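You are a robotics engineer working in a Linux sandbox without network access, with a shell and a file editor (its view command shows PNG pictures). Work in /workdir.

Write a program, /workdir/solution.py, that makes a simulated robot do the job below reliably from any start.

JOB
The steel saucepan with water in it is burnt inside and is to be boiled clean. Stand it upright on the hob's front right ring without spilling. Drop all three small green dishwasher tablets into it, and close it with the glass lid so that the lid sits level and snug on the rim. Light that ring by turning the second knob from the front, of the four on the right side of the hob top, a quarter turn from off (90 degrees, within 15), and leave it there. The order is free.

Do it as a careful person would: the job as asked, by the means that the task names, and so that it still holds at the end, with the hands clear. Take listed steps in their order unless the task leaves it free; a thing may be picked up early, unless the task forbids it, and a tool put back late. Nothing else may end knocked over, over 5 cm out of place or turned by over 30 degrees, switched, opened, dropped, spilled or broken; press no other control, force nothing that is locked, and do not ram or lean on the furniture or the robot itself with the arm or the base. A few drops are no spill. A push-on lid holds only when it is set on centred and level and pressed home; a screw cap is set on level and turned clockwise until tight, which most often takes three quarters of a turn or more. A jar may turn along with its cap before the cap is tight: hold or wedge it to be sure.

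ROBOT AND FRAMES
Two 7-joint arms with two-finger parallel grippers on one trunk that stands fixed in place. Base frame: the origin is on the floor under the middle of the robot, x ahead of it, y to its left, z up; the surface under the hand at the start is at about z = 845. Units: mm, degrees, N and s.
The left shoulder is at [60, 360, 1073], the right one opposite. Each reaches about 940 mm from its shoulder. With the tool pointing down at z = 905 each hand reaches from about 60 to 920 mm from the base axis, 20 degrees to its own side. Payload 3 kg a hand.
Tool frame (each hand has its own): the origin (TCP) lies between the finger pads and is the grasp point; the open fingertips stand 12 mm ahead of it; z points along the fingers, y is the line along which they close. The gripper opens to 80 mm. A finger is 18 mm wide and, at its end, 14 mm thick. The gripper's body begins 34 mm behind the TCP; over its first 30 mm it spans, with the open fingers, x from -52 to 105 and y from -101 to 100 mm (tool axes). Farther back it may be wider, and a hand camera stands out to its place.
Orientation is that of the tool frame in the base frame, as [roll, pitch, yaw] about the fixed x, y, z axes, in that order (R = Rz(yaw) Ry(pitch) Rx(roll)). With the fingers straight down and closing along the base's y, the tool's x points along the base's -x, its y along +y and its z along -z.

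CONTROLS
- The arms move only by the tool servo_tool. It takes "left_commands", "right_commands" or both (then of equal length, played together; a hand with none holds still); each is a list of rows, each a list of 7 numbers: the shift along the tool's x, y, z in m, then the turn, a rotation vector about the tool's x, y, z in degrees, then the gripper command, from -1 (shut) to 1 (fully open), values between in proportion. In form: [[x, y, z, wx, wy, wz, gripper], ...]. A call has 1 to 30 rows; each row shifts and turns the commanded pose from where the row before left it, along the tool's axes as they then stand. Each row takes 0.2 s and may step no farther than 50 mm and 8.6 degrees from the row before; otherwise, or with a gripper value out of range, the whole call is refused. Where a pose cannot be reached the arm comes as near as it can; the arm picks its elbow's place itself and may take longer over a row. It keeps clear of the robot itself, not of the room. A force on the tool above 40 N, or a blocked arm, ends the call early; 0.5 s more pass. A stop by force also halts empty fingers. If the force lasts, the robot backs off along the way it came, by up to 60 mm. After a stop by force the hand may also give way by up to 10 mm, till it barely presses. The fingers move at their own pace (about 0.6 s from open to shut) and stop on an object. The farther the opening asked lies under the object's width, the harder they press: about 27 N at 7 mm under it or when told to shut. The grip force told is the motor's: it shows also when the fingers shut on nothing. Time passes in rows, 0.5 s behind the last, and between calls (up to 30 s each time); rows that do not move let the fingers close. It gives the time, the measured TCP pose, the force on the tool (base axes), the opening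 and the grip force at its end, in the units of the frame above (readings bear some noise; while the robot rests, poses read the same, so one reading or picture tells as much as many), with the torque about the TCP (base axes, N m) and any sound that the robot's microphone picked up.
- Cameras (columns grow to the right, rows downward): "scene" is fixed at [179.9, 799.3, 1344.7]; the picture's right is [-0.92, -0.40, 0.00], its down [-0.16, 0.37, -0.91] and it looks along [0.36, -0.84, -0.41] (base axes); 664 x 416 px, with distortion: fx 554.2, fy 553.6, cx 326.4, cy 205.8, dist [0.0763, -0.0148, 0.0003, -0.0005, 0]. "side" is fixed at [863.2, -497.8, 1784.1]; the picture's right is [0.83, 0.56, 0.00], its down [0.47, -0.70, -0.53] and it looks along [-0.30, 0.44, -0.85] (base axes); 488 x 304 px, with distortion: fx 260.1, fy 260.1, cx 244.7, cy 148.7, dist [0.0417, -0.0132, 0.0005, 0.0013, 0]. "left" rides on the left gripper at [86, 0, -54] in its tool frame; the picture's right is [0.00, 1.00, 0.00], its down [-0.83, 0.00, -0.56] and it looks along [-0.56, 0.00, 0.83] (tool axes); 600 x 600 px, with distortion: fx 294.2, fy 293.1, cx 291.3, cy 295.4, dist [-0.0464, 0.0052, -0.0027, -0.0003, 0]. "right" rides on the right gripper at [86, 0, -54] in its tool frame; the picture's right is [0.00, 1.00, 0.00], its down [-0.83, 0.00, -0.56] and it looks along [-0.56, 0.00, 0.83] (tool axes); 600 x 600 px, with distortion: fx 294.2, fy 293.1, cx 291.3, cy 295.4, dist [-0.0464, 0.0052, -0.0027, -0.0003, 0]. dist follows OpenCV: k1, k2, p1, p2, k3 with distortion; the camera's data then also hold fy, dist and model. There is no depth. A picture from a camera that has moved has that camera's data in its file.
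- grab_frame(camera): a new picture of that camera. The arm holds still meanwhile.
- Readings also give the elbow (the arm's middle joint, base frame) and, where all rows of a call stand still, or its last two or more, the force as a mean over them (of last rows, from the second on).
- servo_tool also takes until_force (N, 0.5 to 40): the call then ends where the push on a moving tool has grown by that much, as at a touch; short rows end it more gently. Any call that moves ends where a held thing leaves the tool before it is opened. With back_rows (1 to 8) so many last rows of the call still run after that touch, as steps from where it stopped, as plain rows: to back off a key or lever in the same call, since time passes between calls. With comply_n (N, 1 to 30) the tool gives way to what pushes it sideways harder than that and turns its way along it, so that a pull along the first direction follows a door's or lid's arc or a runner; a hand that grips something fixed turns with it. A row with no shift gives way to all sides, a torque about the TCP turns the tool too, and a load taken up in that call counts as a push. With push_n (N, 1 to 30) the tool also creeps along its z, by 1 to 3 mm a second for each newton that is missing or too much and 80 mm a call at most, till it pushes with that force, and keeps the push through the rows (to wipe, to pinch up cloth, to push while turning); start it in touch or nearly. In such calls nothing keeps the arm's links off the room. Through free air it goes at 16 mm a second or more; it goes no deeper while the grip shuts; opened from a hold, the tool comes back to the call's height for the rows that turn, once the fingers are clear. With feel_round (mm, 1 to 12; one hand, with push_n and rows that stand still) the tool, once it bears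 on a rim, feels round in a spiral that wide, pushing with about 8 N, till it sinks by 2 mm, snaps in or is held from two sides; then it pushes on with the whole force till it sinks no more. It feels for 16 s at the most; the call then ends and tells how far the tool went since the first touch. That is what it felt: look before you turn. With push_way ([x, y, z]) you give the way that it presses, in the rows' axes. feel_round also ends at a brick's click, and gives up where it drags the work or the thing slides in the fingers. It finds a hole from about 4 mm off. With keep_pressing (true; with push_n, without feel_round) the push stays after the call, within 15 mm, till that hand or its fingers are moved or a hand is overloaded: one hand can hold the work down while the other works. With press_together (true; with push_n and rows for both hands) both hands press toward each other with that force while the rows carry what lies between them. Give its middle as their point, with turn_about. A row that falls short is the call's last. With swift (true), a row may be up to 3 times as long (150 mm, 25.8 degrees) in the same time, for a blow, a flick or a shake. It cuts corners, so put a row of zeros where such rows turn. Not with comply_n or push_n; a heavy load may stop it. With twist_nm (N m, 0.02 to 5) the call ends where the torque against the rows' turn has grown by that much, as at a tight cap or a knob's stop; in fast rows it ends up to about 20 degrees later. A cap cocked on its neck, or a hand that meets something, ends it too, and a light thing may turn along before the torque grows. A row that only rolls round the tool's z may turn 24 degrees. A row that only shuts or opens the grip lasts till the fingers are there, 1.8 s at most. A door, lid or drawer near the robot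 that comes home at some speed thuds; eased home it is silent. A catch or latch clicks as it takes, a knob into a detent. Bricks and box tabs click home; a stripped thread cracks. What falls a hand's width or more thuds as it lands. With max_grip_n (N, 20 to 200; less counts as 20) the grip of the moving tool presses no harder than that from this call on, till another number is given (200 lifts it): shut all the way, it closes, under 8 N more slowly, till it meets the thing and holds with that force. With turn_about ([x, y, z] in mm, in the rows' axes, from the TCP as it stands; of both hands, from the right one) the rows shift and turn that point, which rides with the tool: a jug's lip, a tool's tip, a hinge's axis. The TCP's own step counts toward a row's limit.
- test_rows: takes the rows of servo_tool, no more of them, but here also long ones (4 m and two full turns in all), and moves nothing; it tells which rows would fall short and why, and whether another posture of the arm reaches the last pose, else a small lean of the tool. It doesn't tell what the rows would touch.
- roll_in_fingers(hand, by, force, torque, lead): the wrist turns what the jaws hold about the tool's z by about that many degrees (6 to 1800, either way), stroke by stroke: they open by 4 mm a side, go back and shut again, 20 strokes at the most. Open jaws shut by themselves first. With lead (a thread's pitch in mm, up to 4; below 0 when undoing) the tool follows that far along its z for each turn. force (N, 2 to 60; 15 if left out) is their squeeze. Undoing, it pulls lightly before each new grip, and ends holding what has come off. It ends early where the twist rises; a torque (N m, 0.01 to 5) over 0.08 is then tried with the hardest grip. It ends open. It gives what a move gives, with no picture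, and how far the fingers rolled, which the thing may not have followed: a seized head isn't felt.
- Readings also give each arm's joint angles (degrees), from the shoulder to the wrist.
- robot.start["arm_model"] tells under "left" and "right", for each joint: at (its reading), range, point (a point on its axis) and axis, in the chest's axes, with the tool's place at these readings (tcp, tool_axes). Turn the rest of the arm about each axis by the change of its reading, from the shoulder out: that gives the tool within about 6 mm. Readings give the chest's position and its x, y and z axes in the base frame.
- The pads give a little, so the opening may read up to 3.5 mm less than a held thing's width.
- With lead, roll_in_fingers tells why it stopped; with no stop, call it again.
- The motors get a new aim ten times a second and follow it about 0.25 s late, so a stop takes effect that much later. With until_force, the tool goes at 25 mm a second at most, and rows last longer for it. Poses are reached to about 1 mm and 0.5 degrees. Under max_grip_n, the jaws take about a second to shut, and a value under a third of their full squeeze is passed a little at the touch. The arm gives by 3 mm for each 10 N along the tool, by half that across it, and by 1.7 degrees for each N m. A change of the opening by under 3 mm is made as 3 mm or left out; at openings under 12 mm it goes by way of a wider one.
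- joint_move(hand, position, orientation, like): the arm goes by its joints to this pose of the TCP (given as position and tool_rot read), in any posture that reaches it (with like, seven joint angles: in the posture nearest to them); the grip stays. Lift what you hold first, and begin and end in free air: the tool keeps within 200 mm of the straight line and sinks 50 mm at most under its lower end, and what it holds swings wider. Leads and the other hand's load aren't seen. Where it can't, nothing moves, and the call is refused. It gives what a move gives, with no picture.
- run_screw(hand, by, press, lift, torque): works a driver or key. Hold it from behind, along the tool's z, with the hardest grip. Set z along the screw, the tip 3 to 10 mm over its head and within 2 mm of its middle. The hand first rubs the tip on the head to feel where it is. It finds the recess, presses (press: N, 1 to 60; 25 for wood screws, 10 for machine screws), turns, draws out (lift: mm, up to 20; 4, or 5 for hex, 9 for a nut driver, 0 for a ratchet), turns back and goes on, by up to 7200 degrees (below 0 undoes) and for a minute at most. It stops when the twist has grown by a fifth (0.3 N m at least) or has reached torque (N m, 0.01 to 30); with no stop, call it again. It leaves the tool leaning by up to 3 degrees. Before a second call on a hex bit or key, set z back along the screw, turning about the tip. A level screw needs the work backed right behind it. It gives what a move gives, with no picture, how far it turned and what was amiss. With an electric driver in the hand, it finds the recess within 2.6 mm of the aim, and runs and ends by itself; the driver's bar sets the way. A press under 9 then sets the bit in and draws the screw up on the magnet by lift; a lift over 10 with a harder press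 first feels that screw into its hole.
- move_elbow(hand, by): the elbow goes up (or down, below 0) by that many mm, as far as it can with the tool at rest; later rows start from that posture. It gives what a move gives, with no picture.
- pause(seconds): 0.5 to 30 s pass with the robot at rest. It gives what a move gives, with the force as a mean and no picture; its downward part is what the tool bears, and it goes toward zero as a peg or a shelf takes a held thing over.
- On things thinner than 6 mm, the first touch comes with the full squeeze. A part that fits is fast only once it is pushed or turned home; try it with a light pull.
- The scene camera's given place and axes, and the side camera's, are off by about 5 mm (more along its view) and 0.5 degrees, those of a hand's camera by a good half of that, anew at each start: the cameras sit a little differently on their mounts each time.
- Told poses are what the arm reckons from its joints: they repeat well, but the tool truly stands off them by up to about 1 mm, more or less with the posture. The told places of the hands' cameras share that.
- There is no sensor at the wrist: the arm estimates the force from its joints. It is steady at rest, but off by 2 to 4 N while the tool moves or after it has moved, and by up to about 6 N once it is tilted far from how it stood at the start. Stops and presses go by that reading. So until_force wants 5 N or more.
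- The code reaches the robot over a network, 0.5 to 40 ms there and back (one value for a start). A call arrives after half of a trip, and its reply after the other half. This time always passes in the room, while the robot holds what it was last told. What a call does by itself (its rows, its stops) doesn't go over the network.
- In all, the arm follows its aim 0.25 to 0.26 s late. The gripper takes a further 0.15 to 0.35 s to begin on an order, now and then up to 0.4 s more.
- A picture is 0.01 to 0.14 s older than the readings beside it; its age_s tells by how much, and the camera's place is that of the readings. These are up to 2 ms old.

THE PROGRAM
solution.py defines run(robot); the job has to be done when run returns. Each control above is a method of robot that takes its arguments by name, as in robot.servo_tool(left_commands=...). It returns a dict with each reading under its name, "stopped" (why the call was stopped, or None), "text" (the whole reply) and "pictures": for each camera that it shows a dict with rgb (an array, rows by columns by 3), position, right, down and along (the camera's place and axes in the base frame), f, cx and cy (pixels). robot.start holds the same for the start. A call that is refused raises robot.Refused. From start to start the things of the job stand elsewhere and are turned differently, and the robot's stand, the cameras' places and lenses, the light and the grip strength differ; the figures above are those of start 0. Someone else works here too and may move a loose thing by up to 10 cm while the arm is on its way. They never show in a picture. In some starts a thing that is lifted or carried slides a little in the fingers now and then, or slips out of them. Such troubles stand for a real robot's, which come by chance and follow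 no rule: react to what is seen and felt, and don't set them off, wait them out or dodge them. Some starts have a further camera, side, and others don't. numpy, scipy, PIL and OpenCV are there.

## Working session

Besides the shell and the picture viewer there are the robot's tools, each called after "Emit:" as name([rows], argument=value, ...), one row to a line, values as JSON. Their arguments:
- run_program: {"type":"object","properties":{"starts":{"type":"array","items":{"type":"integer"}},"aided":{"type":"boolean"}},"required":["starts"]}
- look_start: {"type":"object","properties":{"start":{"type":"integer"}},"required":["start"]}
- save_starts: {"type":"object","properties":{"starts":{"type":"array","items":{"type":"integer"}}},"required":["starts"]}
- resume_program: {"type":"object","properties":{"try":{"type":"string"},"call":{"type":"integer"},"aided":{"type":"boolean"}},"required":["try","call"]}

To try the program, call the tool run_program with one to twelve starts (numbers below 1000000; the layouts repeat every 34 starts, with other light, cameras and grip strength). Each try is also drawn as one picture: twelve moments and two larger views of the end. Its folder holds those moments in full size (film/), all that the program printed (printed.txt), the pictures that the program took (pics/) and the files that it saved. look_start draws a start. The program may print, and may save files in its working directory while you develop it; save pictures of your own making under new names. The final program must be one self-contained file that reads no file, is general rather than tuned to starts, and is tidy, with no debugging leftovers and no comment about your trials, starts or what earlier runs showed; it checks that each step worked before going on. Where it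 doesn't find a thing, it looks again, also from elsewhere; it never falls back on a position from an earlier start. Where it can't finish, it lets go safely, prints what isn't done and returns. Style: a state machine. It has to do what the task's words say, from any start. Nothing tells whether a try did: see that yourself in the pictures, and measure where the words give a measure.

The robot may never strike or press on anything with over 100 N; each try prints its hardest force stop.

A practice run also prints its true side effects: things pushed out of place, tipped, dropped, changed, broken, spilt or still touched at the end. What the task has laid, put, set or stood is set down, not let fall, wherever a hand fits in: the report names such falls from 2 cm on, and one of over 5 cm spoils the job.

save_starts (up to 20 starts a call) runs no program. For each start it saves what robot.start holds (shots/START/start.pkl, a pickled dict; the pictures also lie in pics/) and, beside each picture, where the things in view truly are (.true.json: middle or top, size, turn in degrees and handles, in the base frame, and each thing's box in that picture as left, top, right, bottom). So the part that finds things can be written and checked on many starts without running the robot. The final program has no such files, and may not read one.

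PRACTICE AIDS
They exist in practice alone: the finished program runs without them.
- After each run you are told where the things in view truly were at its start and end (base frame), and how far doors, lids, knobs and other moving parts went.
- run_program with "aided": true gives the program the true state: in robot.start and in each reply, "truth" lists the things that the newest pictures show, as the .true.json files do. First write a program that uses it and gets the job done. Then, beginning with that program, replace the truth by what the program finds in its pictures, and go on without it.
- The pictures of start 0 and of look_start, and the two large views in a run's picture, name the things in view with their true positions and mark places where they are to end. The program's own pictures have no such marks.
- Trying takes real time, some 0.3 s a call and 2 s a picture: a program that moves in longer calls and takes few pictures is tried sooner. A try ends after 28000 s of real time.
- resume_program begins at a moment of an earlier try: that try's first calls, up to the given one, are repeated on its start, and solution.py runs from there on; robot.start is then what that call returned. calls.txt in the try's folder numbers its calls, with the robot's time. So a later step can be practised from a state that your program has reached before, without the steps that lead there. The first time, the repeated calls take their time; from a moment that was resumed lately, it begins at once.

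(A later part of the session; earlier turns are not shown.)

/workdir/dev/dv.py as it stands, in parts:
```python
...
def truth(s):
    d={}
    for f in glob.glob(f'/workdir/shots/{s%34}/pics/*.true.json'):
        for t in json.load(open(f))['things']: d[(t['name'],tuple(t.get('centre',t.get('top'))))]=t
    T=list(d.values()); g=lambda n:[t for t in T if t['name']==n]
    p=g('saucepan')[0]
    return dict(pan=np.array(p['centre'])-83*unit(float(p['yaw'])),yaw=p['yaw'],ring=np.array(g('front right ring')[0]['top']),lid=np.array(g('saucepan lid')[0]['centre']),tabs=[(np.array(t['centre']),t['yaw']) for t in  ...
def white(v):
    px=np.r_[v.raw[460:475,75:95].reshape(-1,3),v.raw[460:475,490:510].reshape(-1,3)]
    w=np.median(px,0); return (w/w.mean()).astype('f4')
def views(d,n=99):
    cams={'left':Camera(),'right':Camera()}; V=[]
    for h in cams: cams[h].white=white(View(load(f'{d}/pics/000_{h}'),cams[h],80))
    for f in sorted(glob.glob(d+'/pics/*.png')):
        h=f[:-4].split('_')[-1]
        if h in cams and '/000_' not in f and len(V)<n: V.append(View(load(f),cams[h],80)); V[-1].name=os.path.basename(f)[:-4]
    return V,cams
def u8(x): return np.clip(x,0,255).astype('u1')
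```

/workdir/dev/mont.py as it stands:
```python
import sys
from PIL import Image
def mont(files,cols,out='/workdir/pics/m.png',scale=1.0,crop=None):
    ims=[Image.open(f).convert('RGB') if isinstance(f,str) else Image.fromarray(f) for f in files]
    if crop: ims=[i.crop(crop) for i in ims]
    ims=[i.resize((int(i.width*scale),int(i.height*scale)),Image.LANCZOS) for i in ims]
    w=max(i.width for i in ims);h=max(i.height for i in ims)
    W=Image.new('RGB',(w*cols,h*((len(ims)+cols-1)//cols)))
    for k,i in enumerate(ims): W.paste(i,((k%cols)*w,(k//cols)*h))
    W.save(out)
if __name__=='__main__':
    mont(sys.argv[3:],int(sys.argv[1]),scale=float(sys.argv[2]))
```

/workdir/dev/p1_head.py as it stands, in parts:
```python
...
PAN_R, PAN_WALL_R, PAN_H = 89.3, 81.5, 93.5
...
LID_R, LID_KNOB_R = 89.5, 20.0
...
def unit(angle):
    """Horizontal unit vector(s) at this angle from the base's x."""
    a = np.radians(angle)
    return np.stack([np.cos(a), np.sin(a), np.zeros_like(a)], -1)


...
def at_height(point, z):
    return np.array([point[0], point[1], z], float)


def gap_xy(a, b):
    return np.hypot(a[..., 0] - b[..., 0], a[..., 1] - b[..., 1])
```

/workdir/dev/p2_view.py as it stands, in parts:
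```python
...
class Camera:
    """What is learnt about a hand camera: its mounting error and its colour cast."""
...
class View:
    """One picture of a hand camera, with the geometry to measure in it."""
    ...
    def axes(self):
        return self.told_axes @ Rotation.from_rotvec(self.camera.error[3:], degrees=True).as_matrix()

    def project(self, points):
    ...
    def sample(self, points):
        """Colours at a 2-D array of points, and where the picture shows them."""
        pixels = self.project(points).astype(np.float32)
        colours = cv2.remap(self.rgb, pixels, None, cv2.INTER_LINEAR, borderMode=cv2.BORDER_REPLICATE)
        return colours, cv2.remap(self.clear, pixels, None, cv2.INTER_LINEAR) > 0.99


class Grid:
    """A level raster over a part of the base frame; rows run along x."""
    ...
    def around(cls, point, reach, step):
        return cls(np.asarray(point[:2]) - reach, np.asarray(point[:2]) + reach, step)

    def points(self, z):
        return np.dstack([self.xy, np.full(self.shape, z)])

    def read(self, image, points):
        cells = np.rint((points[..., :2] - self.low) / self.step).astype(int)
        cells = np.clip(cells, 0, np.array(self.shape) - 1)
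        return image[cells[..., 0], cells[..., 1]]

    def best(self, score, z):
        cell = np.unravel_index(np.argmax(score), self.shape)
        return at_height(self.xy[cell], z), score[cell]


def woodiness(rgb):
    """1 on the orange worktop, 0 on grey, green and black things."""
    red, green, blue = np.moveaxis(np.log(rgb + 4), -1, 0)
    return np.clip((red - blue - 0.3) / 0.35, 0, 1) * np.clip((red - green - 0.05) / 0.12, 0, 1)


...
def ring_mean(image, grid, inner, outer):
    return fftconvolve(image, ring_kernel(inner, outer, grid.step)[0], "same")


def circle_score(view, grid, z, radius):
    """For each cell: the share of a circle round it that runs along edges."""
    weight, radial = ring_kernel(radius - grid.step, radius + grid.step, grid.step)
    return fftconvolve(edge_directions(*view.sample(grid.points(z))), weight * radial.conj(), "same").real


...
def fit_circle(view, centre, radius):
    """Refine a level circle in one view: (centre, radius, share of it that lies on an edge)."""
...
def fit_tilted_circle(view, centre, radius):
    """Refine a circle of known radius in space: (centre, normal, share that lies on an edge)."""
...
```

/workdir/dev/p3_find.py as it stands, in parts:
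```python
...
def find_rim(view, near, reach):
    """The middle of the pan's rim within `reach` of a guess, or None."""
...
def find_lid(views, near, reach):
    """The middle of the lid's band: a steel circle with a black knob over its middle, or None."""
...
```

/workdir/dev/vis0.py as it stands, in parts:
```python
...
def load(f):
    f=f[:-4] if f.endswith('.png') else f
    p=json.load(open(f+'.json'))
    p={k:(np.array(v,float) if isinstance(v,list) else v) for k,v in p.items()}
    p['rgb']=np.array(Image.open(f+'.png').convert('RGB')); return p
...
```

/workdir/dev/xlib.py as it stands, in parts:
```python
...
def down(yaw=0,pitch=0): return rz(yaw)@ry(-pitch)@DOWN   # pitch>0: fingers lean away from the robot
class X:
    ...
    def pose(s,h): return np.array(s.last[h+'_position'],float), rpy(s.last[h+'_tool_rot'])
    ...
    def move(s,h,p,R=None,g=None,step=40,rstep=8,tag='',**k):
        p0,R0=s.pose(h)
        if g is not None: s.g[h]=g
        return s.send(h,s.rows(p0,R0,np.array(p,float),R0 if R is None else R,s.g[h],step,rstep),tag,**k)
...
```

View /workdir/pics/m.png

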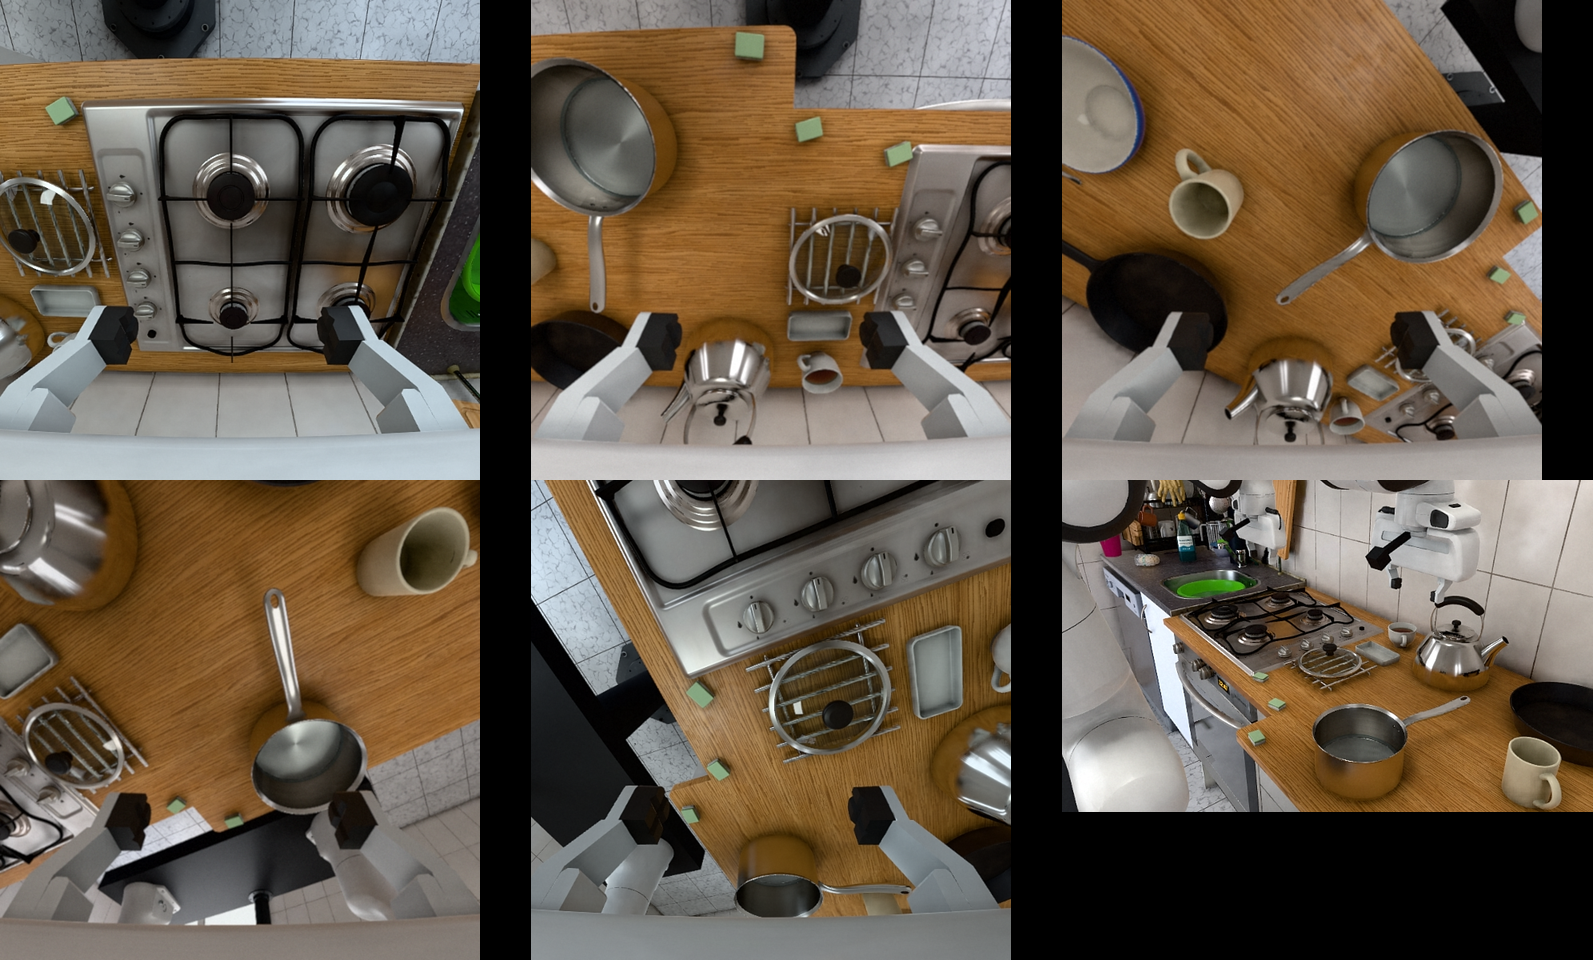

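```bash
cd /workdir && grep -l test_rows dev/*.py; grep -h -i -A3 "short\|would" runs/00[3-5]_start0/printed.txt | head -40; python3 - <<'E'
import pickle
st=pickle.load(open('/workdir/shots/3/start.pkl','rb'))
print(st.keys())
m=st['arm_model']['right']
print(m if not isinstance(m,dict) else {k:v for k,v in m.items()})
E
```

```text
dict_keys(['stopped', 'text', 'time', 'left_position', 'left_tool_rot', 'left_contact_force', 'left_ft_torque', 'left_finger_gap', 'left_finger_force', 'left_joint angles', 'left_elbow', 'right_position', 'right_tool_rot', 'right_contact_force', 'right_ft_torque', 'right_finger_gap', 'right_finger_force', 'right_joint angles', 'right_elbow', 'chest position', 'chest axes', 'pictures', 'arm_model'])
{'at': [-5.27, -11.56, -1.2, 104.64, -0.3, 86.96, -6.4], 'range': [[-164.0, 164.0], [-99.0, 99.0], [-164.0, 164.0], [6.0, 174.0], [-164.0, 164.0], [-33.0, 179.0], [-209.0, 119.0]], 'point': [[60.0, -360.0, 0.0], [60.0, -360.0, 0.0], [-3.0, -354.2, 309.6], [77.3, -363.3, 326.1], [462.7, -407.1, 387.8], [462.7, -407.1, 387.8], [550.0, -417.0, 280.8]], 'axis': [[0.0, 0.0, 1.0], [0.0918, 0.9958, 0.0], [-0.1995, 0.0184, 0.9797], [0.1122, 0.9937, 0.0042], [0.9923, -0.1118, -0.0538], [0.1119, 0.9937, -0.001], [-0.0009, -0.0009, -1.0]], 'slides': [False, False, False, False, False, False, False], 'tcp': [549.9, -417.1, 180.8], 'tool_axes': [[-1.0, 0.0005, 0.0009], [0.0005, 1.0, -0.0009], [-0.0009, -0.0009, -1.0]]}
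```

```bash
cd /workdir && cat > dev/e6.py <<'E'
def run(robot):
    x=X(robot); x.show=lambda *a:None
    h='right'
    x.move(h,[420,-300,1100],down(0))
    p0,R0=x.pose(h)
    first=True
    for p in ([293,-260],[330,-350],[290,-380],[250,-330]):
        out=[]
        for lean in (0,-20,20):
          for yaw in (-90,-45,0,45,90,135,170):
            mid=np.array([p[0],p[1],1000.]); R=down(yaw,lean)
            rows=x.rows(p0,R0,mid,R,1,step=50,rstep=20)+x.rows(mid,R,np.array([p[0],p[1],862.]),R,1,step=50)
            r=robot.test_rows(right_commands=rows)
            if first: print(r.keys()); print(r['text']); first=False
            open('tests.txt','a').write(f"{p} {yaw} {lean} {r['text']}\n")
    for yaw in (0,90,160,0,-60):
        x.move(h,[293,-260,1000],down(yaw)); x.move(h,[293,-260,900],down(yaw))
        print(yaw,x.last[h+'_position'],x.last[h+'_tool_rot'],x.last[h+'_joint angles'],x.last['stopped']); 
        x.move(h,[293,-260,1000],down(yaw))
    print(x.last['text'])
E
cat dev/xlib.py dev/e6.py > solution.py
```

```text
(no output)
```

Emit:
run_program(starts=[3], aided=true)

```text
start 3: the program ran to its end; ended at 31 s after 100 calls; force stops 0; side effects: none; picture: runs/009_start3/film.png
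truly, at the start (base frame, mm): saucepan middle [550.0, -333.0, 894.0], turned -90.0 degrees; front right ring top [543.0, 297.0, 893.0], turned -90.0 degrees; dishwasher tablet middle [361.0, -128.0, 852.0], turned -179.0 degrees; dishwasher tablet middle [310.0, -174.0, 852.0], turned -118.0 degrees; dishwasher tablet middle [293.0, -260.0, 852.0], turned -164.0 degrees; saucepan lid middle [600.0, -21.0, 894.0], turned -90.0 degrees; front right hob knob middle [624.0, 124.0, 864.0], turned to 0.0 degrees (shut 0.0, open 160.0); front left hob knob middle [543.0, 124.0, 864.0], turned to 0.0 degrees (shut 0.0, open 160.0); steel trivet middle [601.0, -21.0, 855.0], turned -90.0 degrees; back left hob knob middle [704.0, 124.0, 864.0], turned to 0.0 degrees (shut 0.0, open 160.0); mug middle [590.0, -610.0, 892.0], turned -120.0 degrees; medium burner cap middle [543.0, 297.0, 878.0], turned -90.0 degrees; back right hob knob middle [784.0, 124.0, 864.0], turned to 0.0 degrees (shut 0.0, open 160.0); pan support middle [662.0, 298.0, 871.0], turned -90.0 degrees
truly, at the end (base frame, mm): saucepan middle [550.0, -333.0, 894.0], turned -90.0 degrees; front right ring top [543.0, 297.0, 893.0], turned -90.0 degrees; dishwasher tablet middle [361.0, -128.0, 852.0], turned -179.0 degrees; dishwasher tablet middle [310.0, -174.0, 852.0], turned -118.0 degrees; dishwasher tablet middle [293.0, -260.0, 852.0], turned -164.0 degrees; saucepan lid middle [600.0, -21.0, 894.0], turned -90.0 degrees; front right hob knob middle [624.0, 124.0, 864.0], turned to 0.0 degrees (shut 0.0, open 160.0); top drawer middle [508.0, -410.0, 737.0], slid to 0.0 (shut 0.0, open 475.0); front left hob knob middle [543.0, 124.0, 864.0], turned to 0.0 degrees (shut 0.0, open 160.0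); steel trivet middle [601.0, -21.0, 855.0], turned -90.0 degrees; back left hob knob middle [704.0, 124.0, 864.0], turned to 0.0 degrees (shut 0.0, open 160.0); medium burner cap middle [543.0, 297.0, 878.0], turned -90.0 degrees; back right hob knob middle [784.0, 124.0, 864.0], turned to 0.0 degrees (shut 0.0, open 160.0); pan support middle [662.0, 298.0, 871.0], turned -90.0 degrees
truly, parts that move: front right hob knob turns from 0 (shut) to 160 (open) degrees: 0 at the start, 0 to 0 on the way, 0 at the end; front left hob knob turns from 0 (shut) to 160 (open) degrees: 0 at the start, 0 to 0 on the way, 0 at the end; back left hob knob turns from 0 (shut) to 160 (open) degrees: 0 at the start, 0 to 0 on the way, 0 at the end; back right hob knob turns from 0 (shut) to 160 (open) degrees: 0 at the start, 0 to 0 on the way, 0 at the end; top drawer slides from 0 (shut) to 475 (open) mm: 0 at the start, 0 to 0 on the way, 0 at the end
dict_keys(['stopped', 'text', 'right hand would fall short', 'truth', 'pictures'])
right hand would fall short: row 8 (row 8: joint 2, 4 at its end (1 is at the shoulder); short by 35.0 mm and 0.0 degrees; another posture of the arm reaches the last pose)
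0 [294.0, -258.6, 901.2] [-180.0, -0.1, -179.9] [-33.6, -98.8, 82.4, 173.8, 83.4, 99.7, -27.4] None
90 [294.7, -259.4, 899.7] [179.9, 0.0, -90.3] [-33.7, -98.6, 82.8, 173.8, 83.8, 99.4, -117.2] None
160 [294.6, -258.6, 899.9] [-179.9, 0.1, -20.3] [-33.5, -98.7, 82.8, 173.8, 83.9, 99.5, -187.0] None
0 [295.0, -259.2, 900.3] [179.9, 0.0, -179.6] [-33.7, -98.7, 82.8, 173.8, 83.8, 99.5, -27.8] None
-60 [294.0, -259.3, 902.8] [-180.0, -0.1, 120.2] [-33.8, -98.7, 82.0, 173.8, 83.0, 99.7, 32.3] None
time: 31.1
left_position: [578.1, 92.4, 1246.8]
left_tool_rot: [-180.0, 0.0, 179.9]
left_contact_force: [-0.7, 1.2, -1.8]
left_ft_torque: [-0.01, -0.03, 0.13]
left_finger_gap: 80.1
left_finger_force: 0.1
left_joint angles: [22.7, 4.9, 4.9, 86.5, -0.4, 88.6, 27.5]
left_elbow: [157.8, 311.0, 1381.1]
right_position: [293.7, -260.6, 1000.2]
right_tool_rot: [180.0, -0.1, 119.6]
right_contact_force: [1.0, 0.2, -0.6]
right_ft_torque: [0.04, 0.21, -0.28]
right_finger_gap: 80.1
right_finger_force: 0.1
right_joint angles: [-33.7, -86.2, 55.2, 168.4, 55.2, 92.9, 36.3]
right_elbow: [-162.1, -129.8, 1141.2]
right joints allow a turn about the tool's z of: [90.0, -340.0]
chest position: [0.2, -0.1, 1073.0]
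chest axes: [[1.0, 0.0, -0.0001], [0.0, 1.0, -0.0001], [0.0001, 0.0001, 1.0]]
```

```bash
cd /workdir && cut -c1-150 runs/009_start3/tests.txt | sed 's/right hand would fall short://; s/(1 is at the shoulder)//' | grep -v '^$' | cut -c1-110 | awk 'NR<=45'
```

```text
[293, -260] -90 0  row 8 (row 8: joint 2, 4 at its end ; short by 35.0 mm and 0.0 degrees; another p
[293, -260] -45 0  row 7 (row 7: joint 2, 4 at its end ; short by 35.0 mm and 0.0 degrees; another p
[293, -260] 0 0  row 7 (row 7: joint 2, 4 at its end ; short by 35.0 mm and 0.0 degrees; another pos
[293, -260] 45 0  row 7 (row 7: joint 2, 4 at its end ; short by 35.0 mm and 0.0 degrees; another po
[293, -260] 90 0  row 8 (row 8: joint 2, 4 at its end ; short by 35.0 mm and 0.0 degrees; another po
[293, -260] 135 0  row 10 (row 10: joint 2, 4 at its end ; short by 35.0 mm and 0.0 degrees; another
[293, -260] 170 0  row 12 (row 12: joint 2, 4 at its end ; short by 35.0 mm and 0.0 degrees; another
[293, -260] -90 -20  row 6, 7, 8 (row 6: joint 2, 4 at its end ; short by 8.0 mm and 0.0 degrees; an
[293, -260] -45 -20 every row is in reach
[293, -260] 0 -20 every row is in reach
[293, -260] 45 -20 every row is in reach
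[293, -260] 90 -20 every row is in reach
[293, -260] 135 -20  row 8, 9, 10 (row 8: the arm would meet the robot's body; short by 22.0 mm and 0.0 degree
[293, -260] 170 -20  row 9, 10, 11, 12 (row 9: the arm would meet the robot's body; short by 18.0 mm and 19.0 
[293, -260] -90 20 every row is in reach
[293, -260] -45 20  row 5, 6, 7 (row 5: joint 2, 4 at its end ; short by 35.0 mm and 0.0 degrees; an
[293, -260] 0 20  row 4, 5, 6, 7 (row 4: joint 2, 4 at its end ; short by 29.0 mm and 4.0 degrees; a
[293, -260] 45 20  row 4, 5, 6, 7 (row 4: joint 2, 4 at its end ; short by 25.0 mm and 7.0 degrees; 
[293, -260] 90 20  row 6, 7, 8 (row 6: joint 2, 4 at its end ; short by 8.0 mm and 0.0 degrees; anot
[293, -260] 135 20 every row is in reach
[293, -260] 170 20 every row is in reach
[330, -350] -90 0 every row is in reach
[330, -350] -45 0 every row is in reach
[330, -350] 0 0 every row is in reach
[330, -350] 45 0 every row is in reach
[330, -350] 90 0 every row is in reach
[330, -350] 135 0 every row is in reach
[330, -350] 170 0 every row is in reach
[330, -350] -90 -20 every row is in reach
[330, -350] -45 -20 every row is in reach
[330, -350] 0 -20 every row is in reach
[330, -350] 45 -20 every row is in reach
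[330, -350] 90 -20 every row is in reach
[330, -350] 135 -20  row 8, 9, 10 (row 8: the arm would meet the robot's body; short by 44.0 mm and 0.0 degree
[330, -350] 170 -20  row 8, 9, 10, 11, 12 (row 8: the arm would meet the robot's body; short by 3.0 mm and 4.0
[330, -350] -90 20 every row is in reach
[330, -350] -45 20  row 3, 4, 5, 6 (row 3: joint 2, 4 at its end ; short by 4.0 mm and 1.0 degrees; 
[330, -350] 0 20  row 3, 4, 5, 6 (row 3: joint 2, 4 at its end ; short by 18.0 mm and 3.0 degrees; a
[330, -350] 45 20  row 4, 5, 6 (row 4: joint 2, 4 at its end ; short by 41.0 mm and 0.0 degrees; ano
[330, -350] 90 20 every row is in reach
[330, -350] 135 20 every row is in reach
[330, -350] 170 20 every row is in reach
[290, -380] -90 0  row 6, 7, 8 (row 6: joint 2, 4 at its end ; short by 11.0 mm and 0.0 degrees; ano
[290, -380] -45 0  row 5, 6, 7 (row 5: joint 2, 4 at its end ; short by 11.0 mm and 0.0 degrees; ano
[290, -380] 0 0  row 5, 6, 7 (row 5: joint 2, 4 at its end ; short by 11.0 mm and 0.0 degrees; anoth
```

```bash
cd /workdir && ls runs/007_start0/pics/*.png | xargs -n1 basename | tr '\n' ' '; cat runs/007_start0/printed.txt | cut -c1-220 | head -60; f=($(ls runs/007_start0/pics/*left.png)); python3 dev/mont.py 4 0.7 ${f[@]:2:12}
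```

```text
045_left.png 049_left.png 053_left.png 055_left.png 058_left.png 062_left.png 068_left.png 070_left.png 073_left.png 076_left.png 082_left.png 084_left.png 087_left.png 090_left.png 096_left.png 098_left.png 101_left.png 104_left.png 110_left.png 112_left.png 114_left.png 118_left.png l [484.5, 164.0, 867.9] [0.7, 0.4, 2.0] [0.01, -0.03, 0.01] 55.9 stopped in row 5 (le
l [484.4, 164.0, 868.0] [0.4, -0.3, 1.0] [0.02, -0.05, 0.03] 34.9 
l [641.3, 295.8, 968.3] [0.2, -0.6, 0.8] [-0.04, -0.18, 0.0] 34.9 
l [642.3, 296.2, 967.9] [-0.1, -0.6, 0.9] [-0.15, -0.09, -0.1] 39.9 
right_elbow: [-31.0, -364.1, 1386.9]
left joints allow a turn about the tool's z of: [220.0, -110.0]
chest position: [0.1, -0.0, 1073.1]
chest axes: [[1.0, 0.0, 0.0], [0.0, 1.0, 0.0], [0.0, 0.0, 1.0]]
[{'name': 'dishwasher tablet', 'centre': [526.0, 8.0, 852.0], 'size': [26.0, 36.0, 14.0], 'yaw': 148.0, 'tilt': 0, 'foot_top_z': [845.0, 859.0]}, {'name': 'dishwasher tablet', 'centre': [647.0, 297.0, 905.0], 'size': [26
l [700.7, -21.1, 916.5] [1.0, -0.8, 2.7] [-0.08, 0.0, 0.15] 80.0 
l [700.1, -21.1, 916.3] [1.3, -0.5, 2.0] [-0.2, 0.01, 0.0] 40.4 
l [699.7, -20.8, 1074.7] [1.0, -0.6, -2.8] [0.02, -0.06, -0.04] 40.4 
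   LID [([639.0, 214.0, 942.0], 0, [893.0, 991.0]), ([700.0, -21.0, 1052.0], 0, [1023.0, 1082.0])]
   LID [([639.0, 214.0, 942.0], 0, [893.0, 991.0]), ([642.0, 297.0, 1053.0], 0, [1023.0, 1082.0])]
l [642.4, 297.3, 1032.8] [-0.1, 0.9, -1.2] [-0.11, 0.02, -0.03] 40.4 stopped in row 10 (l
   LID [([639.0, 214.0, 942.0], 0, [893.0, 991.0]), ([643.0, 297.0, 1011.0], 1, [980.0, 1041.0])]
l [642.8, 296.3, 1033.0] [-0.5, 0.0, 1.1] [-0.09, -0.09, -0.04] 80.0 
   LID [([639.0, 214.0, 942.0], 0, [893.0, 991.0]), ([642.0, 298.0, 1009.0], 0, [979.0, 1038.0])]
l [642.4, 298.5, 1032.3] [0.3, -0.4, 1.2] [0.19, 0.1, 0.09] 80.0 
l [642.4, 298.2, 1032.3] [0.6, -0.7, 1.2] [0.21, 0.15, -0.03] 40.5 
l [641.8, 298.6, 1074.9] [1.4, -0.3, -3.1] [-0.28, 0.08, -0.03] 40.5 
   LID [([639.0, 214.0, 942.0], 0, [893.0, 991.0]), ([642.0, 298.0, 1051.0], 0, [1022.0, 1081.0])]
   LID [([639.0, 214.0, 942.0], 0, [893.0, 991.0]), ([646.0, 297.0, 1052.0], 0, [1022.0, 1081.0])]
l [645.1, 297.0, 1035.8] [0.5, 1.3, -1.1] [-0.2, 0.01, 0.18] 40.5 stopped in row 11 (l
   LID [([639.0, 214.0, 942.0], 0, [893.0, 991.0]), ([646.0, 297.0, 1012.0], 2, [979.0, 1045.0])]
l [645.4, 296.2, 1035.3] [0.7, 0.4, 0.9] [-0.22, -0.07, -0.04] 80.0 
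   LID [([639.0, 214.0, 942.0], 0, [893.0, 991.0]), ([646.0, 297.0, 1012.0], 2, [979.0, 1046.0])]
l [645.6, 296.9, 1034.8] [1.2, -0.4, 1.9] [-0.11, 0.13, -0.1] 80.0 
l [645.7, 297.2, 1034.6] [1.5, 0.0, 1.4] [0.07, 0.03, 0.07] 40.4 
l [644.4, 297.0, 1074.8] [1.3, -0.3, -3.5] [-0.16, 0.14, -0.2] 40.4 
   LID [([639.0, 214.0, 942.0], 0, [893.0, 991.0]), ([645.0, 297.0, 1052.0], 2, [1019.0, 1086.0])]
   LID [([639.0, 214.0, 942.0], 0, [893.0, 991.0]), ([643.0, 305.0, 1053.0], 2, [1019.0, 1086.0])]
l [641.9, 303.9, 1038.2] [1.3, -0.7, -1.9] [-0.1, 0.09, -0.05] 40.4 stopped in row 10 (l
   LID [([640.0, 215.0, 942.0], 0, [893.0, 991.0]), ([642.0, 304.0, 1016.0], 1, [985.0, 1046.0])]
l [641.6, 304.9, 1038.3] [0.9, 0.2, 0.3] [-0.13, 0.01, -0.06] 80.0 
   LID [([640.0, 215.0, 942.0], 0, [893.0, 991.0]), ([642.0, 302.0, 1012.0], 2, [979.0, 1045.0])]
l [642.0, 300.8, 1034.7] [1.0, 0.5, 1.2] [-0.14, 0.08, 0.12] 80.0 
l [642.0, 301.0, 1034.8] [0.8, 0.6, 1.1] [-0.12, 0.07, 0.13] 40.4 
l [642.0, 300.4, 1074.8] [1.3, 1.1, -3.1] [-0.37, 0.15, 0.01] 40.4 
   LID [([640.0, 215.0, 942.0], 0, [893.0, 991.0]), ([642.0, 302.0, 1052.0], 2, [1019.0, 1085.0])]
   LID [([640.0, 215.0, 942.0], 0, [893.0, 991.0]), ([630.0, 298.0, 1052.0], 2, [1019.0, 1085.0])]
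l [630.9, 296.3, 1038.1] [0.9, 0.3, -2.4] [-0.16, -0.04, -0.14] 40.4 stopped in row 10 (l
   LID [([640.0, 215.0, 942.0], 0, [893.0, 991.0]), ([628.0, 297.0, 1015.0], 7, [973.0, 1057.0])]
l [629.5, 296.8, 1038.3] [0.3, 0.3, 0.0] [-0.05, -0.1, -0.01] 80.0 
   LID [([640.0, 215.0, 942.0], 0, [893.0, 991.0]), ([628.0, 297.0, 1013.0], 7, [972.0, 1054.0])]
```

View /workdir/pics/m.png

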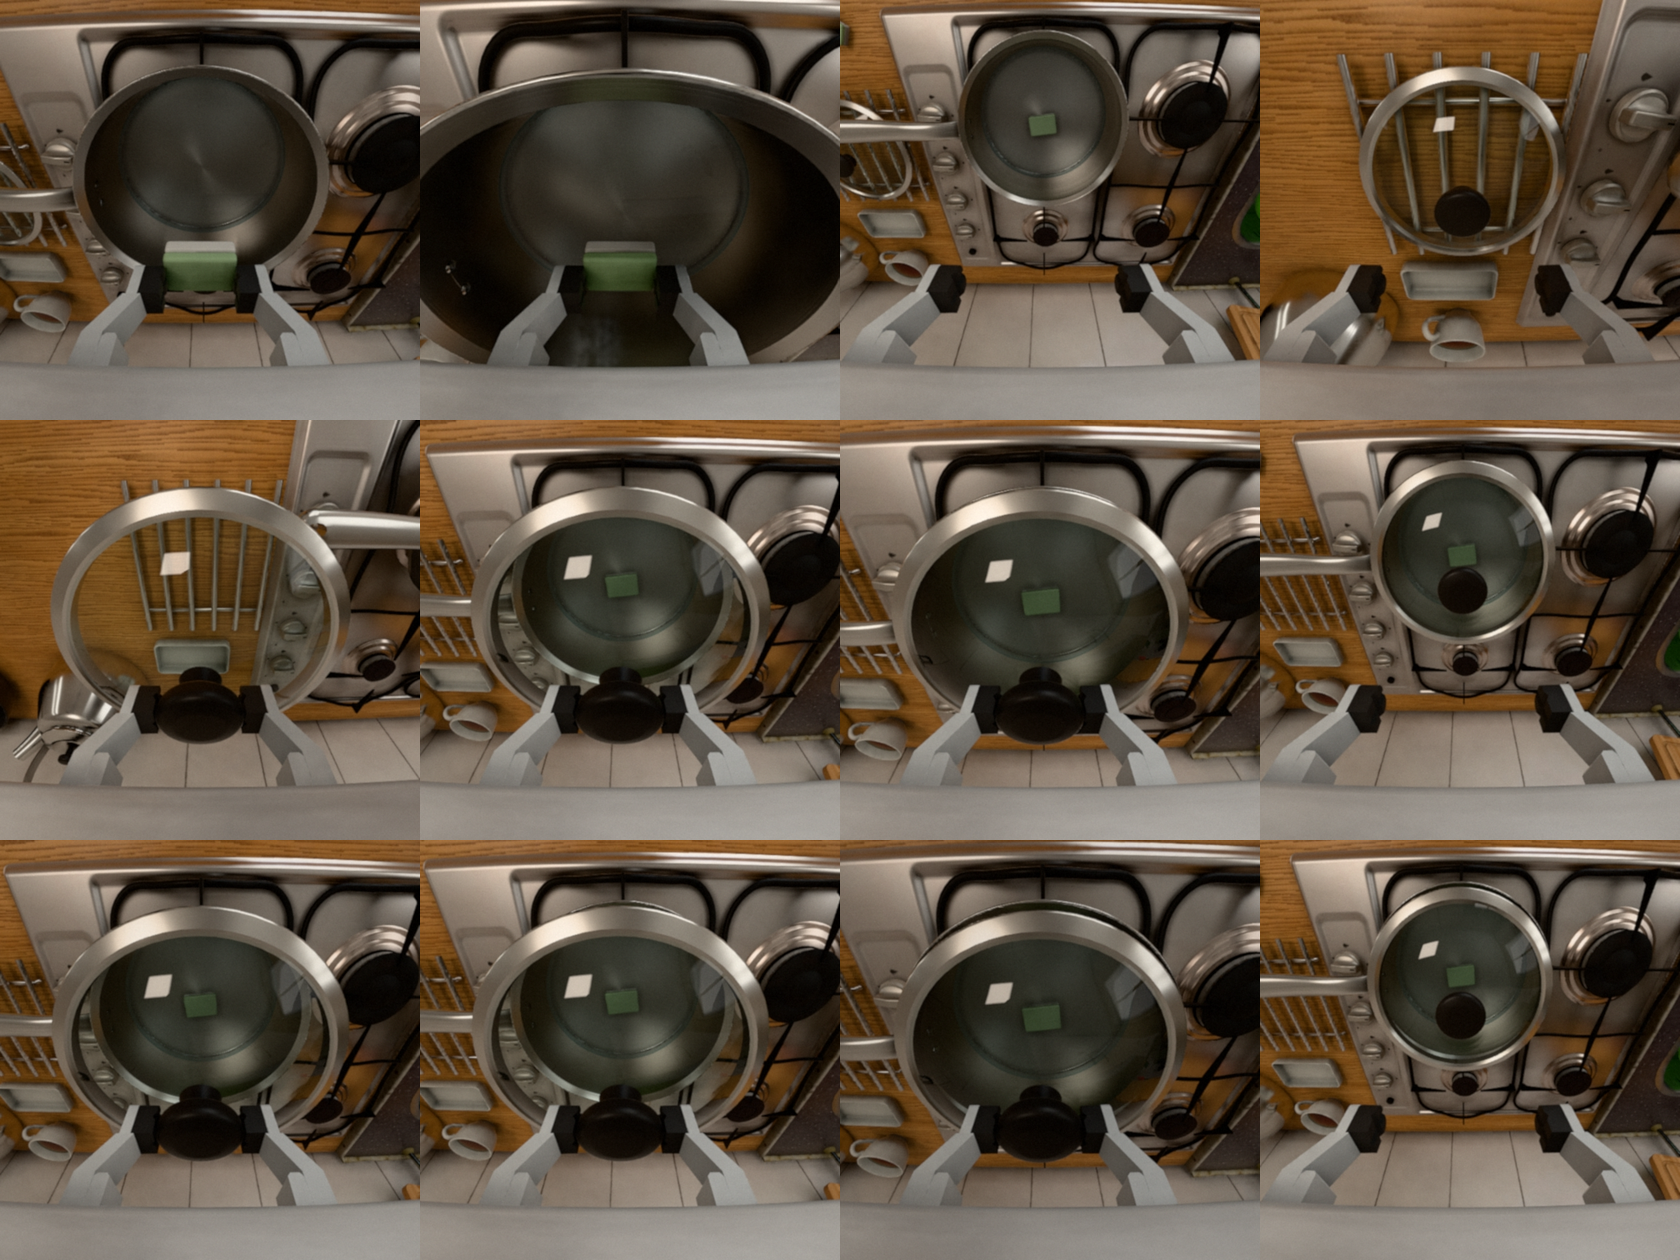

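```bash
cd /workdir/dev && cat > t.py <<'E'
from dv import *
cam=Camera(); cam.white=white(View(load('/workdir/runs/006_start0/pics/000_left'),cam,80))
def V(n,gap): return View(load(f'/workdir/runs/007_start0/pics/{n:03d}_left.png'),cam,gap)
np.set_printoptions(precision=2)
ims=[]
def draw(v,c,n,r=LID_R):
    im=u8(v.rgb).copy(); f=np.cross([0,1,0],n); f/=np.linalg.norm(f); t=np.linspace(0,6.283,60)[:,None]
    for p in v.project(c+r*(np.cos(t)*f+np.sin(t)*np.cross(n,f))): cv2.circle(im,tuple(int(round(a)) for a in p),1,(255,0,0),-1)
    ims.append(im)
for n in (45,53):
    v=V(n,0); r=find_rim(v,np.array([643,297,986.5]),60); print(n,'rim',r, fit_circle(v,r,PAN_R)[1:], fit_tilted_circle(v,r,PAN_R))
v=V(55,80); b=find_lid([v],np.array([700,-21,873.]),100); print('lid',b,fit_circle(v,b,LID_R),fit_tilted_circle(v,b,LID_R))
for n in (58,62,68,70,73,76,82,84,87,90,96,98,101,104,110,112,114,118):
    v=V(n,40); tcp=v.position+v.axes@np.zeros(3)-np.array([-86,0,54.])
    if tcp[2]>1100:
        g=np.array([643,297,987.]); grid=Grid.around(g,130,1.0); g=grid.best(circle_score(v,grid,987,LID_R)*(gap_xy(grid.xy,g)<25),987)[0]
    else: g=tcp-[0,0,44]
    c,nn,s=fit_tilted_circle(v,g,LID_R); print(n,'tcp',tcp,'c',c,'rel',c-tcp,'tilt',np.degrees(nn[:2]),round(s,2)); draw(v,c,nn)
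Image.fromarray(np.vstack([np.hstack([i[:450] for i in ims[k:k+3]]) for k in (0,3,12)])).save('/workdir/pics/m.png')
E
python3 t.py
```

```text
Traceback (most recent call last):
  File "/workdir/dev/t.py", line 11, in <module>
    v=V(n,0); r=find_rim(v,np.array([643,297,986.5]),60); print(n,'rim',r, fit_circle(v,r,PAN_R)[1:], fit_tilted_circle(v,r,PAN_R))
                                                                                                      ~~~~~~~~~~~~~~~~~^^^^^^^^^^^
  File "<string>", line 225, in fit_tilted_circle
  File "<string>", line 188, in edge_points
ValueError: incompatible dimensions for cross product
(dimension must be 2 or 3)
```

View /workdir/pics/m.png

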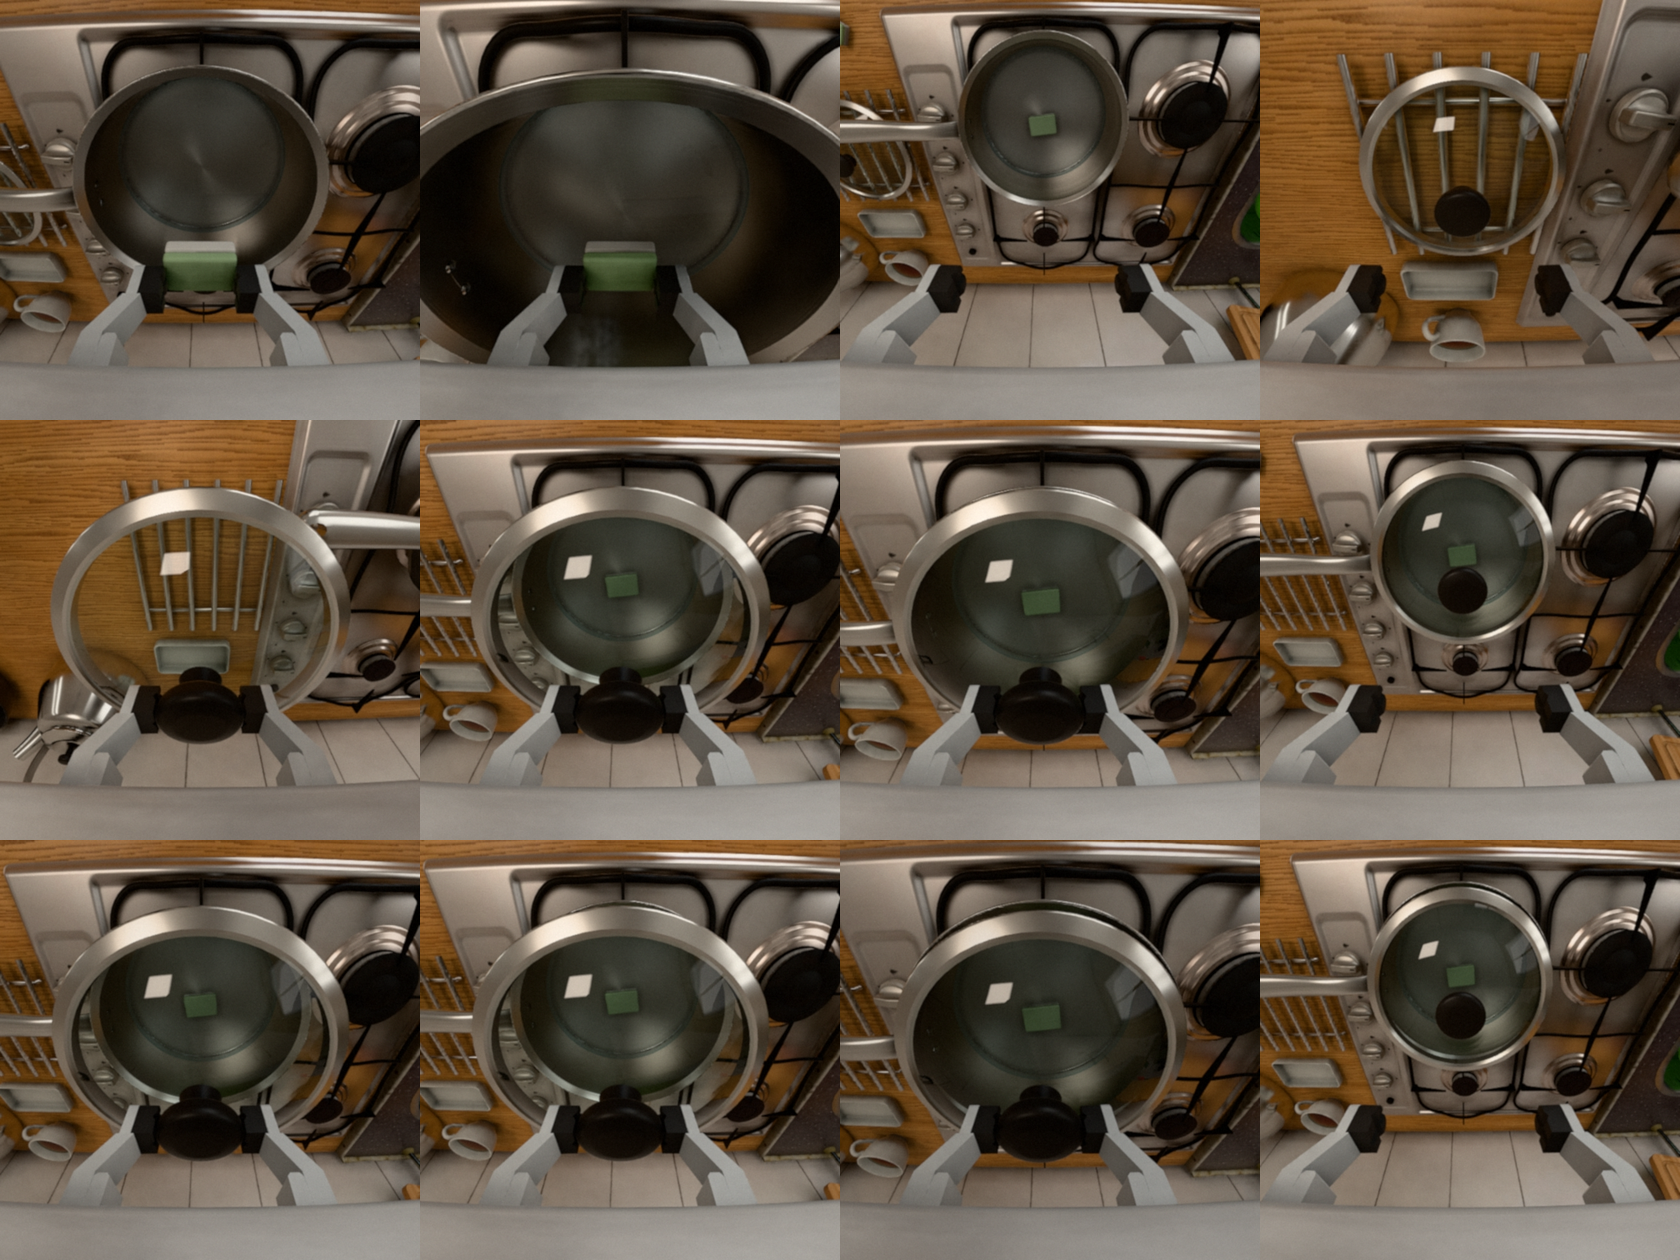

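```bash
cd /workdir/dev && python3 - <<'E'
import re
s=open('t.py').read()
s=s.replace("v=V(n,0); r=find_rim(v,np.array([643,297,986.5]),60); print(n,'rim',r, fit_circle(v,r,PAN_R)[1:], fit_tilted_circle(v,r,PAN_R))",
"v=V(n,0); r=np.array([643,297,986.5]); print(n,v.position,'rim',find_rim(v,r,60), fit_circle(v,r,PAN_R), fit_tilted_circle(v,r,PAN_R)); grid=Grid.around(r,160,1.5); print(grid.best(circle_score(v,grid,r[2],PAN_R),0), ring_mean(woodiness(v.sample(grid.points(r[2]))[0]), grid, 45, 80)[107,107],cam.white)")
open('t.py','w').write(s)
E
python3 t.py
```

```text
45 [442.2 239.7 974.3] rim None (array([643. , 297. , 986.5]), 89.3, 0.0) (array([643. , 297. , 986.5]), array([0., 0., 1.]), 0.0)
(array([483., 137.,   0.]), np.float64(0.0)) 0.0 [1.02 1.01 0.97]
53 [ 556.8  298.5 1103.2] rim None (array([643.39, 295.79, 986.5 ]), np.float64(87.04587559620995), np.float64(0.4333333333333333)) (array([645.62, 295.68, 982.55]), array([ 0.01, -0.01,  1.  ]), np.float64(0.53625))
(array([637.5, 284. ,   0. ]), np.float64(0.32835546634423496)) 0.2633738938227888 [1.02 1.01 0.97]Traceback (most recent call last):
  File "/workdir/dev/t.py", line 12, in <module>
    v=V(55,80); b=find_lid([v],np.array([700,-21,873.]),100); print('lid',b,fit_circle(v,b,LID_R),fit_tilted_circle(v,b,LID_R))
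                                                                                                  ~~~~~~~~~~~~~~~~~^^^^^^^^^^^
  File "<string>", line 225, in fit_tilted_circle
  File "<string>", line 188, in edge_points
    raise ValueError(msg)
ValueError: incompatible dimensions for cross product
(dimension must be 2 or 3)
```

```bash
cd /workdir/dev && python3 - <<'E'
import json,glob
for f in sorted(glob.glob('/workdir/runs/007_start0/pics/*left.json')):
    d=json.load(open(f)); print(f[-13:-10],[round(x) for x in d['position']],end='; ')
E
```

```text
045 [442, 240, 974]; 049 [443, 240, 922]; 053 [557, 298, 1103]; 055 [556, 296, 1022]; 058 [584, 298, 1203]; 062 [615, -21, 1035]; 068 [614, -20, 1128]; 070 [556, 298, 1128]; 073 [556, 298, 1086]; 076 [574, 298, 1184]; 082 [556, 299, 1129]; 084 [560, 298, 1129]; 087 [559, 298, 1089]; 090 [575, 298, 1184]; 096 [559, 298, 1129]; 098 [557, 306, 1129]; 101 [556, 305, 1092]; 104 [575, 298, 1184]; 110 [556, 302, 1128]; 112 [544, 298, 1128]; 114 [545, 297, 1092]; 118 [575, 297, 1183]; 
```

```bash
cd /workdir/dev && sed -i 's/for n in (45,53):/for n in (53,58):/; s/v=V(55,80)/v=V(62,80)/; s/for n in (58,62,68,70/for n in (68,70/; s/for k in (0,3,12)/for k in (0,3,13)/' t.py && python3 t.py
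```

```text
53 [ 556.8  298.5 1103.2] rim None (array([643.39, 295.79, 986.5 ]), np.float64(87.04587559620995), np.float64(0.4333333333333333)) (array([645.62, 295.68, 982.55]), array([ 0.01, -0.01,  1.  ]), np.float64(0.53625))
(array([637.5, 284. ,   0. ]), np.float64(0.32835546634423496)) 0.2633738938227888 [1.02 1.01 0.97]
58 [ 583.6  297.5 1203.4] rim [632.17 301.26 986.5 ] (array([643.2 , 296.89, 986.5 ]), np.float64(87.26038288695023), np.float64(0.7333333333333334)) (array([643.66, 296.92, 980.69]), array([-0.03,  0.01,  1.  ]), np.float64(0.7529761904761905))
(array([633. , 300.5,   0. ]), np.float64(0.5544102308136625)) 0.08518514358676614 [1.02 1.01 0.97]
lid [704.5 -20.5 873. ] (array([703.28, -22.6 , 873.  ]), np.float64(90.14938963159537), np.float64(0.9333333333333333)) (array([702.46, -22.25, 873.95]), array([-0.01,  0.01,  1.  ]), np.float64(0.9590163934426229))
68 tcp [ 699.9  -19.9 1074.4] c [ 702.52  -22.03 1031.47] rel [  2.62  -2.13 -42.93] tilt [0.35 0.29] 0.6
70 tcp [ 641.6  297.9 1074.3] c [ 644.75  295.72 1031.78] rel [  3.15  -2.18 -42.52] tilt [1.12 0.2 ] 0.58
73 tcp [ 642.5  298.4 1032.5] c [646.04 296.33 989.78] rel [  3.54  -2.07 -42.72] tilt [-0.2   0.36] 0.52
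76 tcp [ 660.1  297.9 1130.4] c [644.73 296.32 987.84] rel [ -15.37   -1.58 -142.56] tilt [-0.1   0.11] 0.93
82 tcp [ 642.   299.4 1074.9] c [ 644.54  297.32 1030.99] rel [  2.54  -2.08 -43.91] tilt [0.39 0.22] 0.58
84 tcp [ 646.1  297.5 1074.7] c [ 648.67  295.62 1030.82] rel [  2.57  -1.88 -43.88] tilt [0.22 0.45] 0.55
87 tcp [ 645.2  298.3 1035.1] c [649.41 296.07 989.87] rel [  4.21  -2.23 -45.23] tilt [1.14 1.37] 0.51
90 tcp [ 660.6  298.3 1129.7] c [633.74 299.07 989.44] rel [ -26.86    0.77 -140.26] tilt [ 3.65 -0.64] 0.55
96 tcp [ 644.9  297.9 1074.8] c [ 648.76  296.99 1034.29] rel [  3.86  -0.91 -40.51] tilt [ 2.47 -0.4 ] 0.43
98 tcp [ 643.1  305.7 1074.9] c [ 647.16  303.57 1031.12] rel [  4.06  -2.13 -43.78] tilt [2.41 0.88] 0.38
101 tcp [ 642.4  304.8 1037.9] c [645.08 302.71 994.2 ] rel [  2.68  -2.09 -43.7 ] tilt [1.08 0.92] 0.57
104 tcp [ 661.   297.6 1130.2] c [625.97 313.55 981.62] rel [ -35.03   15.95 -148.58] tilt [-13.19  16.33] 0.58
110 tcp [ 642.3  301.5 1074.3] c [ 644.81  301.64 1030.55] rel [  2.51   0.14 -43.75] tilt [ 1.08 -1.65] 0.55
112 tcp [ 630.4  298.1 1074.5] c [ 633.14  298.   1030.91] rel [  2.74  -0.1  -43.59] tilt [ 1.67 -1.67] 0.58
114 tcp [ 631.3  297.  1038. ] c [628.11 296.25 998.12] rel [ -3.19  -0.75 -39.88] tilt [ 1.13 -0.73] 0.48
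118 tcp [ 661.2  296.9 1129.3] c [628.11 295.65 992.18] rel [ -33.09   -1.25 -137.12] tilt [6.86 0.79] 0.95
```

```bash
cd /workdir/dev && cat > t.py <<'E'
from dv import *
cam=Camera(); cam.white=white(View(load('/workdir/runs/006_start0/pics/000_left'),cam,80))
def V(n,gap): return View(load(f'/workdir/runs/007_start0/pics/{n:03d}_left.png'),cam,gap)
def polar(v,c,gain=1):
    a=np.linspace(0,360,1200); r=np.arange(70,100,0.2)
    im=u8(v.sample(np.array(c)+unit(a)[None]*r[:,None,None])[0]*gain).copy()
    for k in (80,85,90): im[int((k-70)/0.2),::12]=(255,0,0)
    return np.vstack([im,np.full((4,1200,3),255,'u1')])
ims=[polar(V(58,80),[644.7,296,986.5],1.5),polar(V(53,0),[644.7,296,986.5],1.5),polar(V(76,80),[644.7,296.3,987.8]),polar(V(90,80),[648.5,295.5,990]),polar(V(70,40),[644.5,295.8,1030.7]),polar(V(62,80),[702.7,-22.3,873.5])]
vs,_=views('/workdir/runs/008_start9'); T=truth(9)
v=vs[2]; r=find_rim(v,at_height(T['pan'],938.5),30); print(r,fit_circle(v,r,PAN_R)); ims.append(polar(v,r))
Image.fromarray(np.vstack(ims)).save('/workdir/pics/m.png')
E
python3 t.py
```

```text
[ 450.7 -366.6  938.5] (array([ 450.8, -366.5,  938.5]), np.float64(89.56627754325498), np.float64(0.975))
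```

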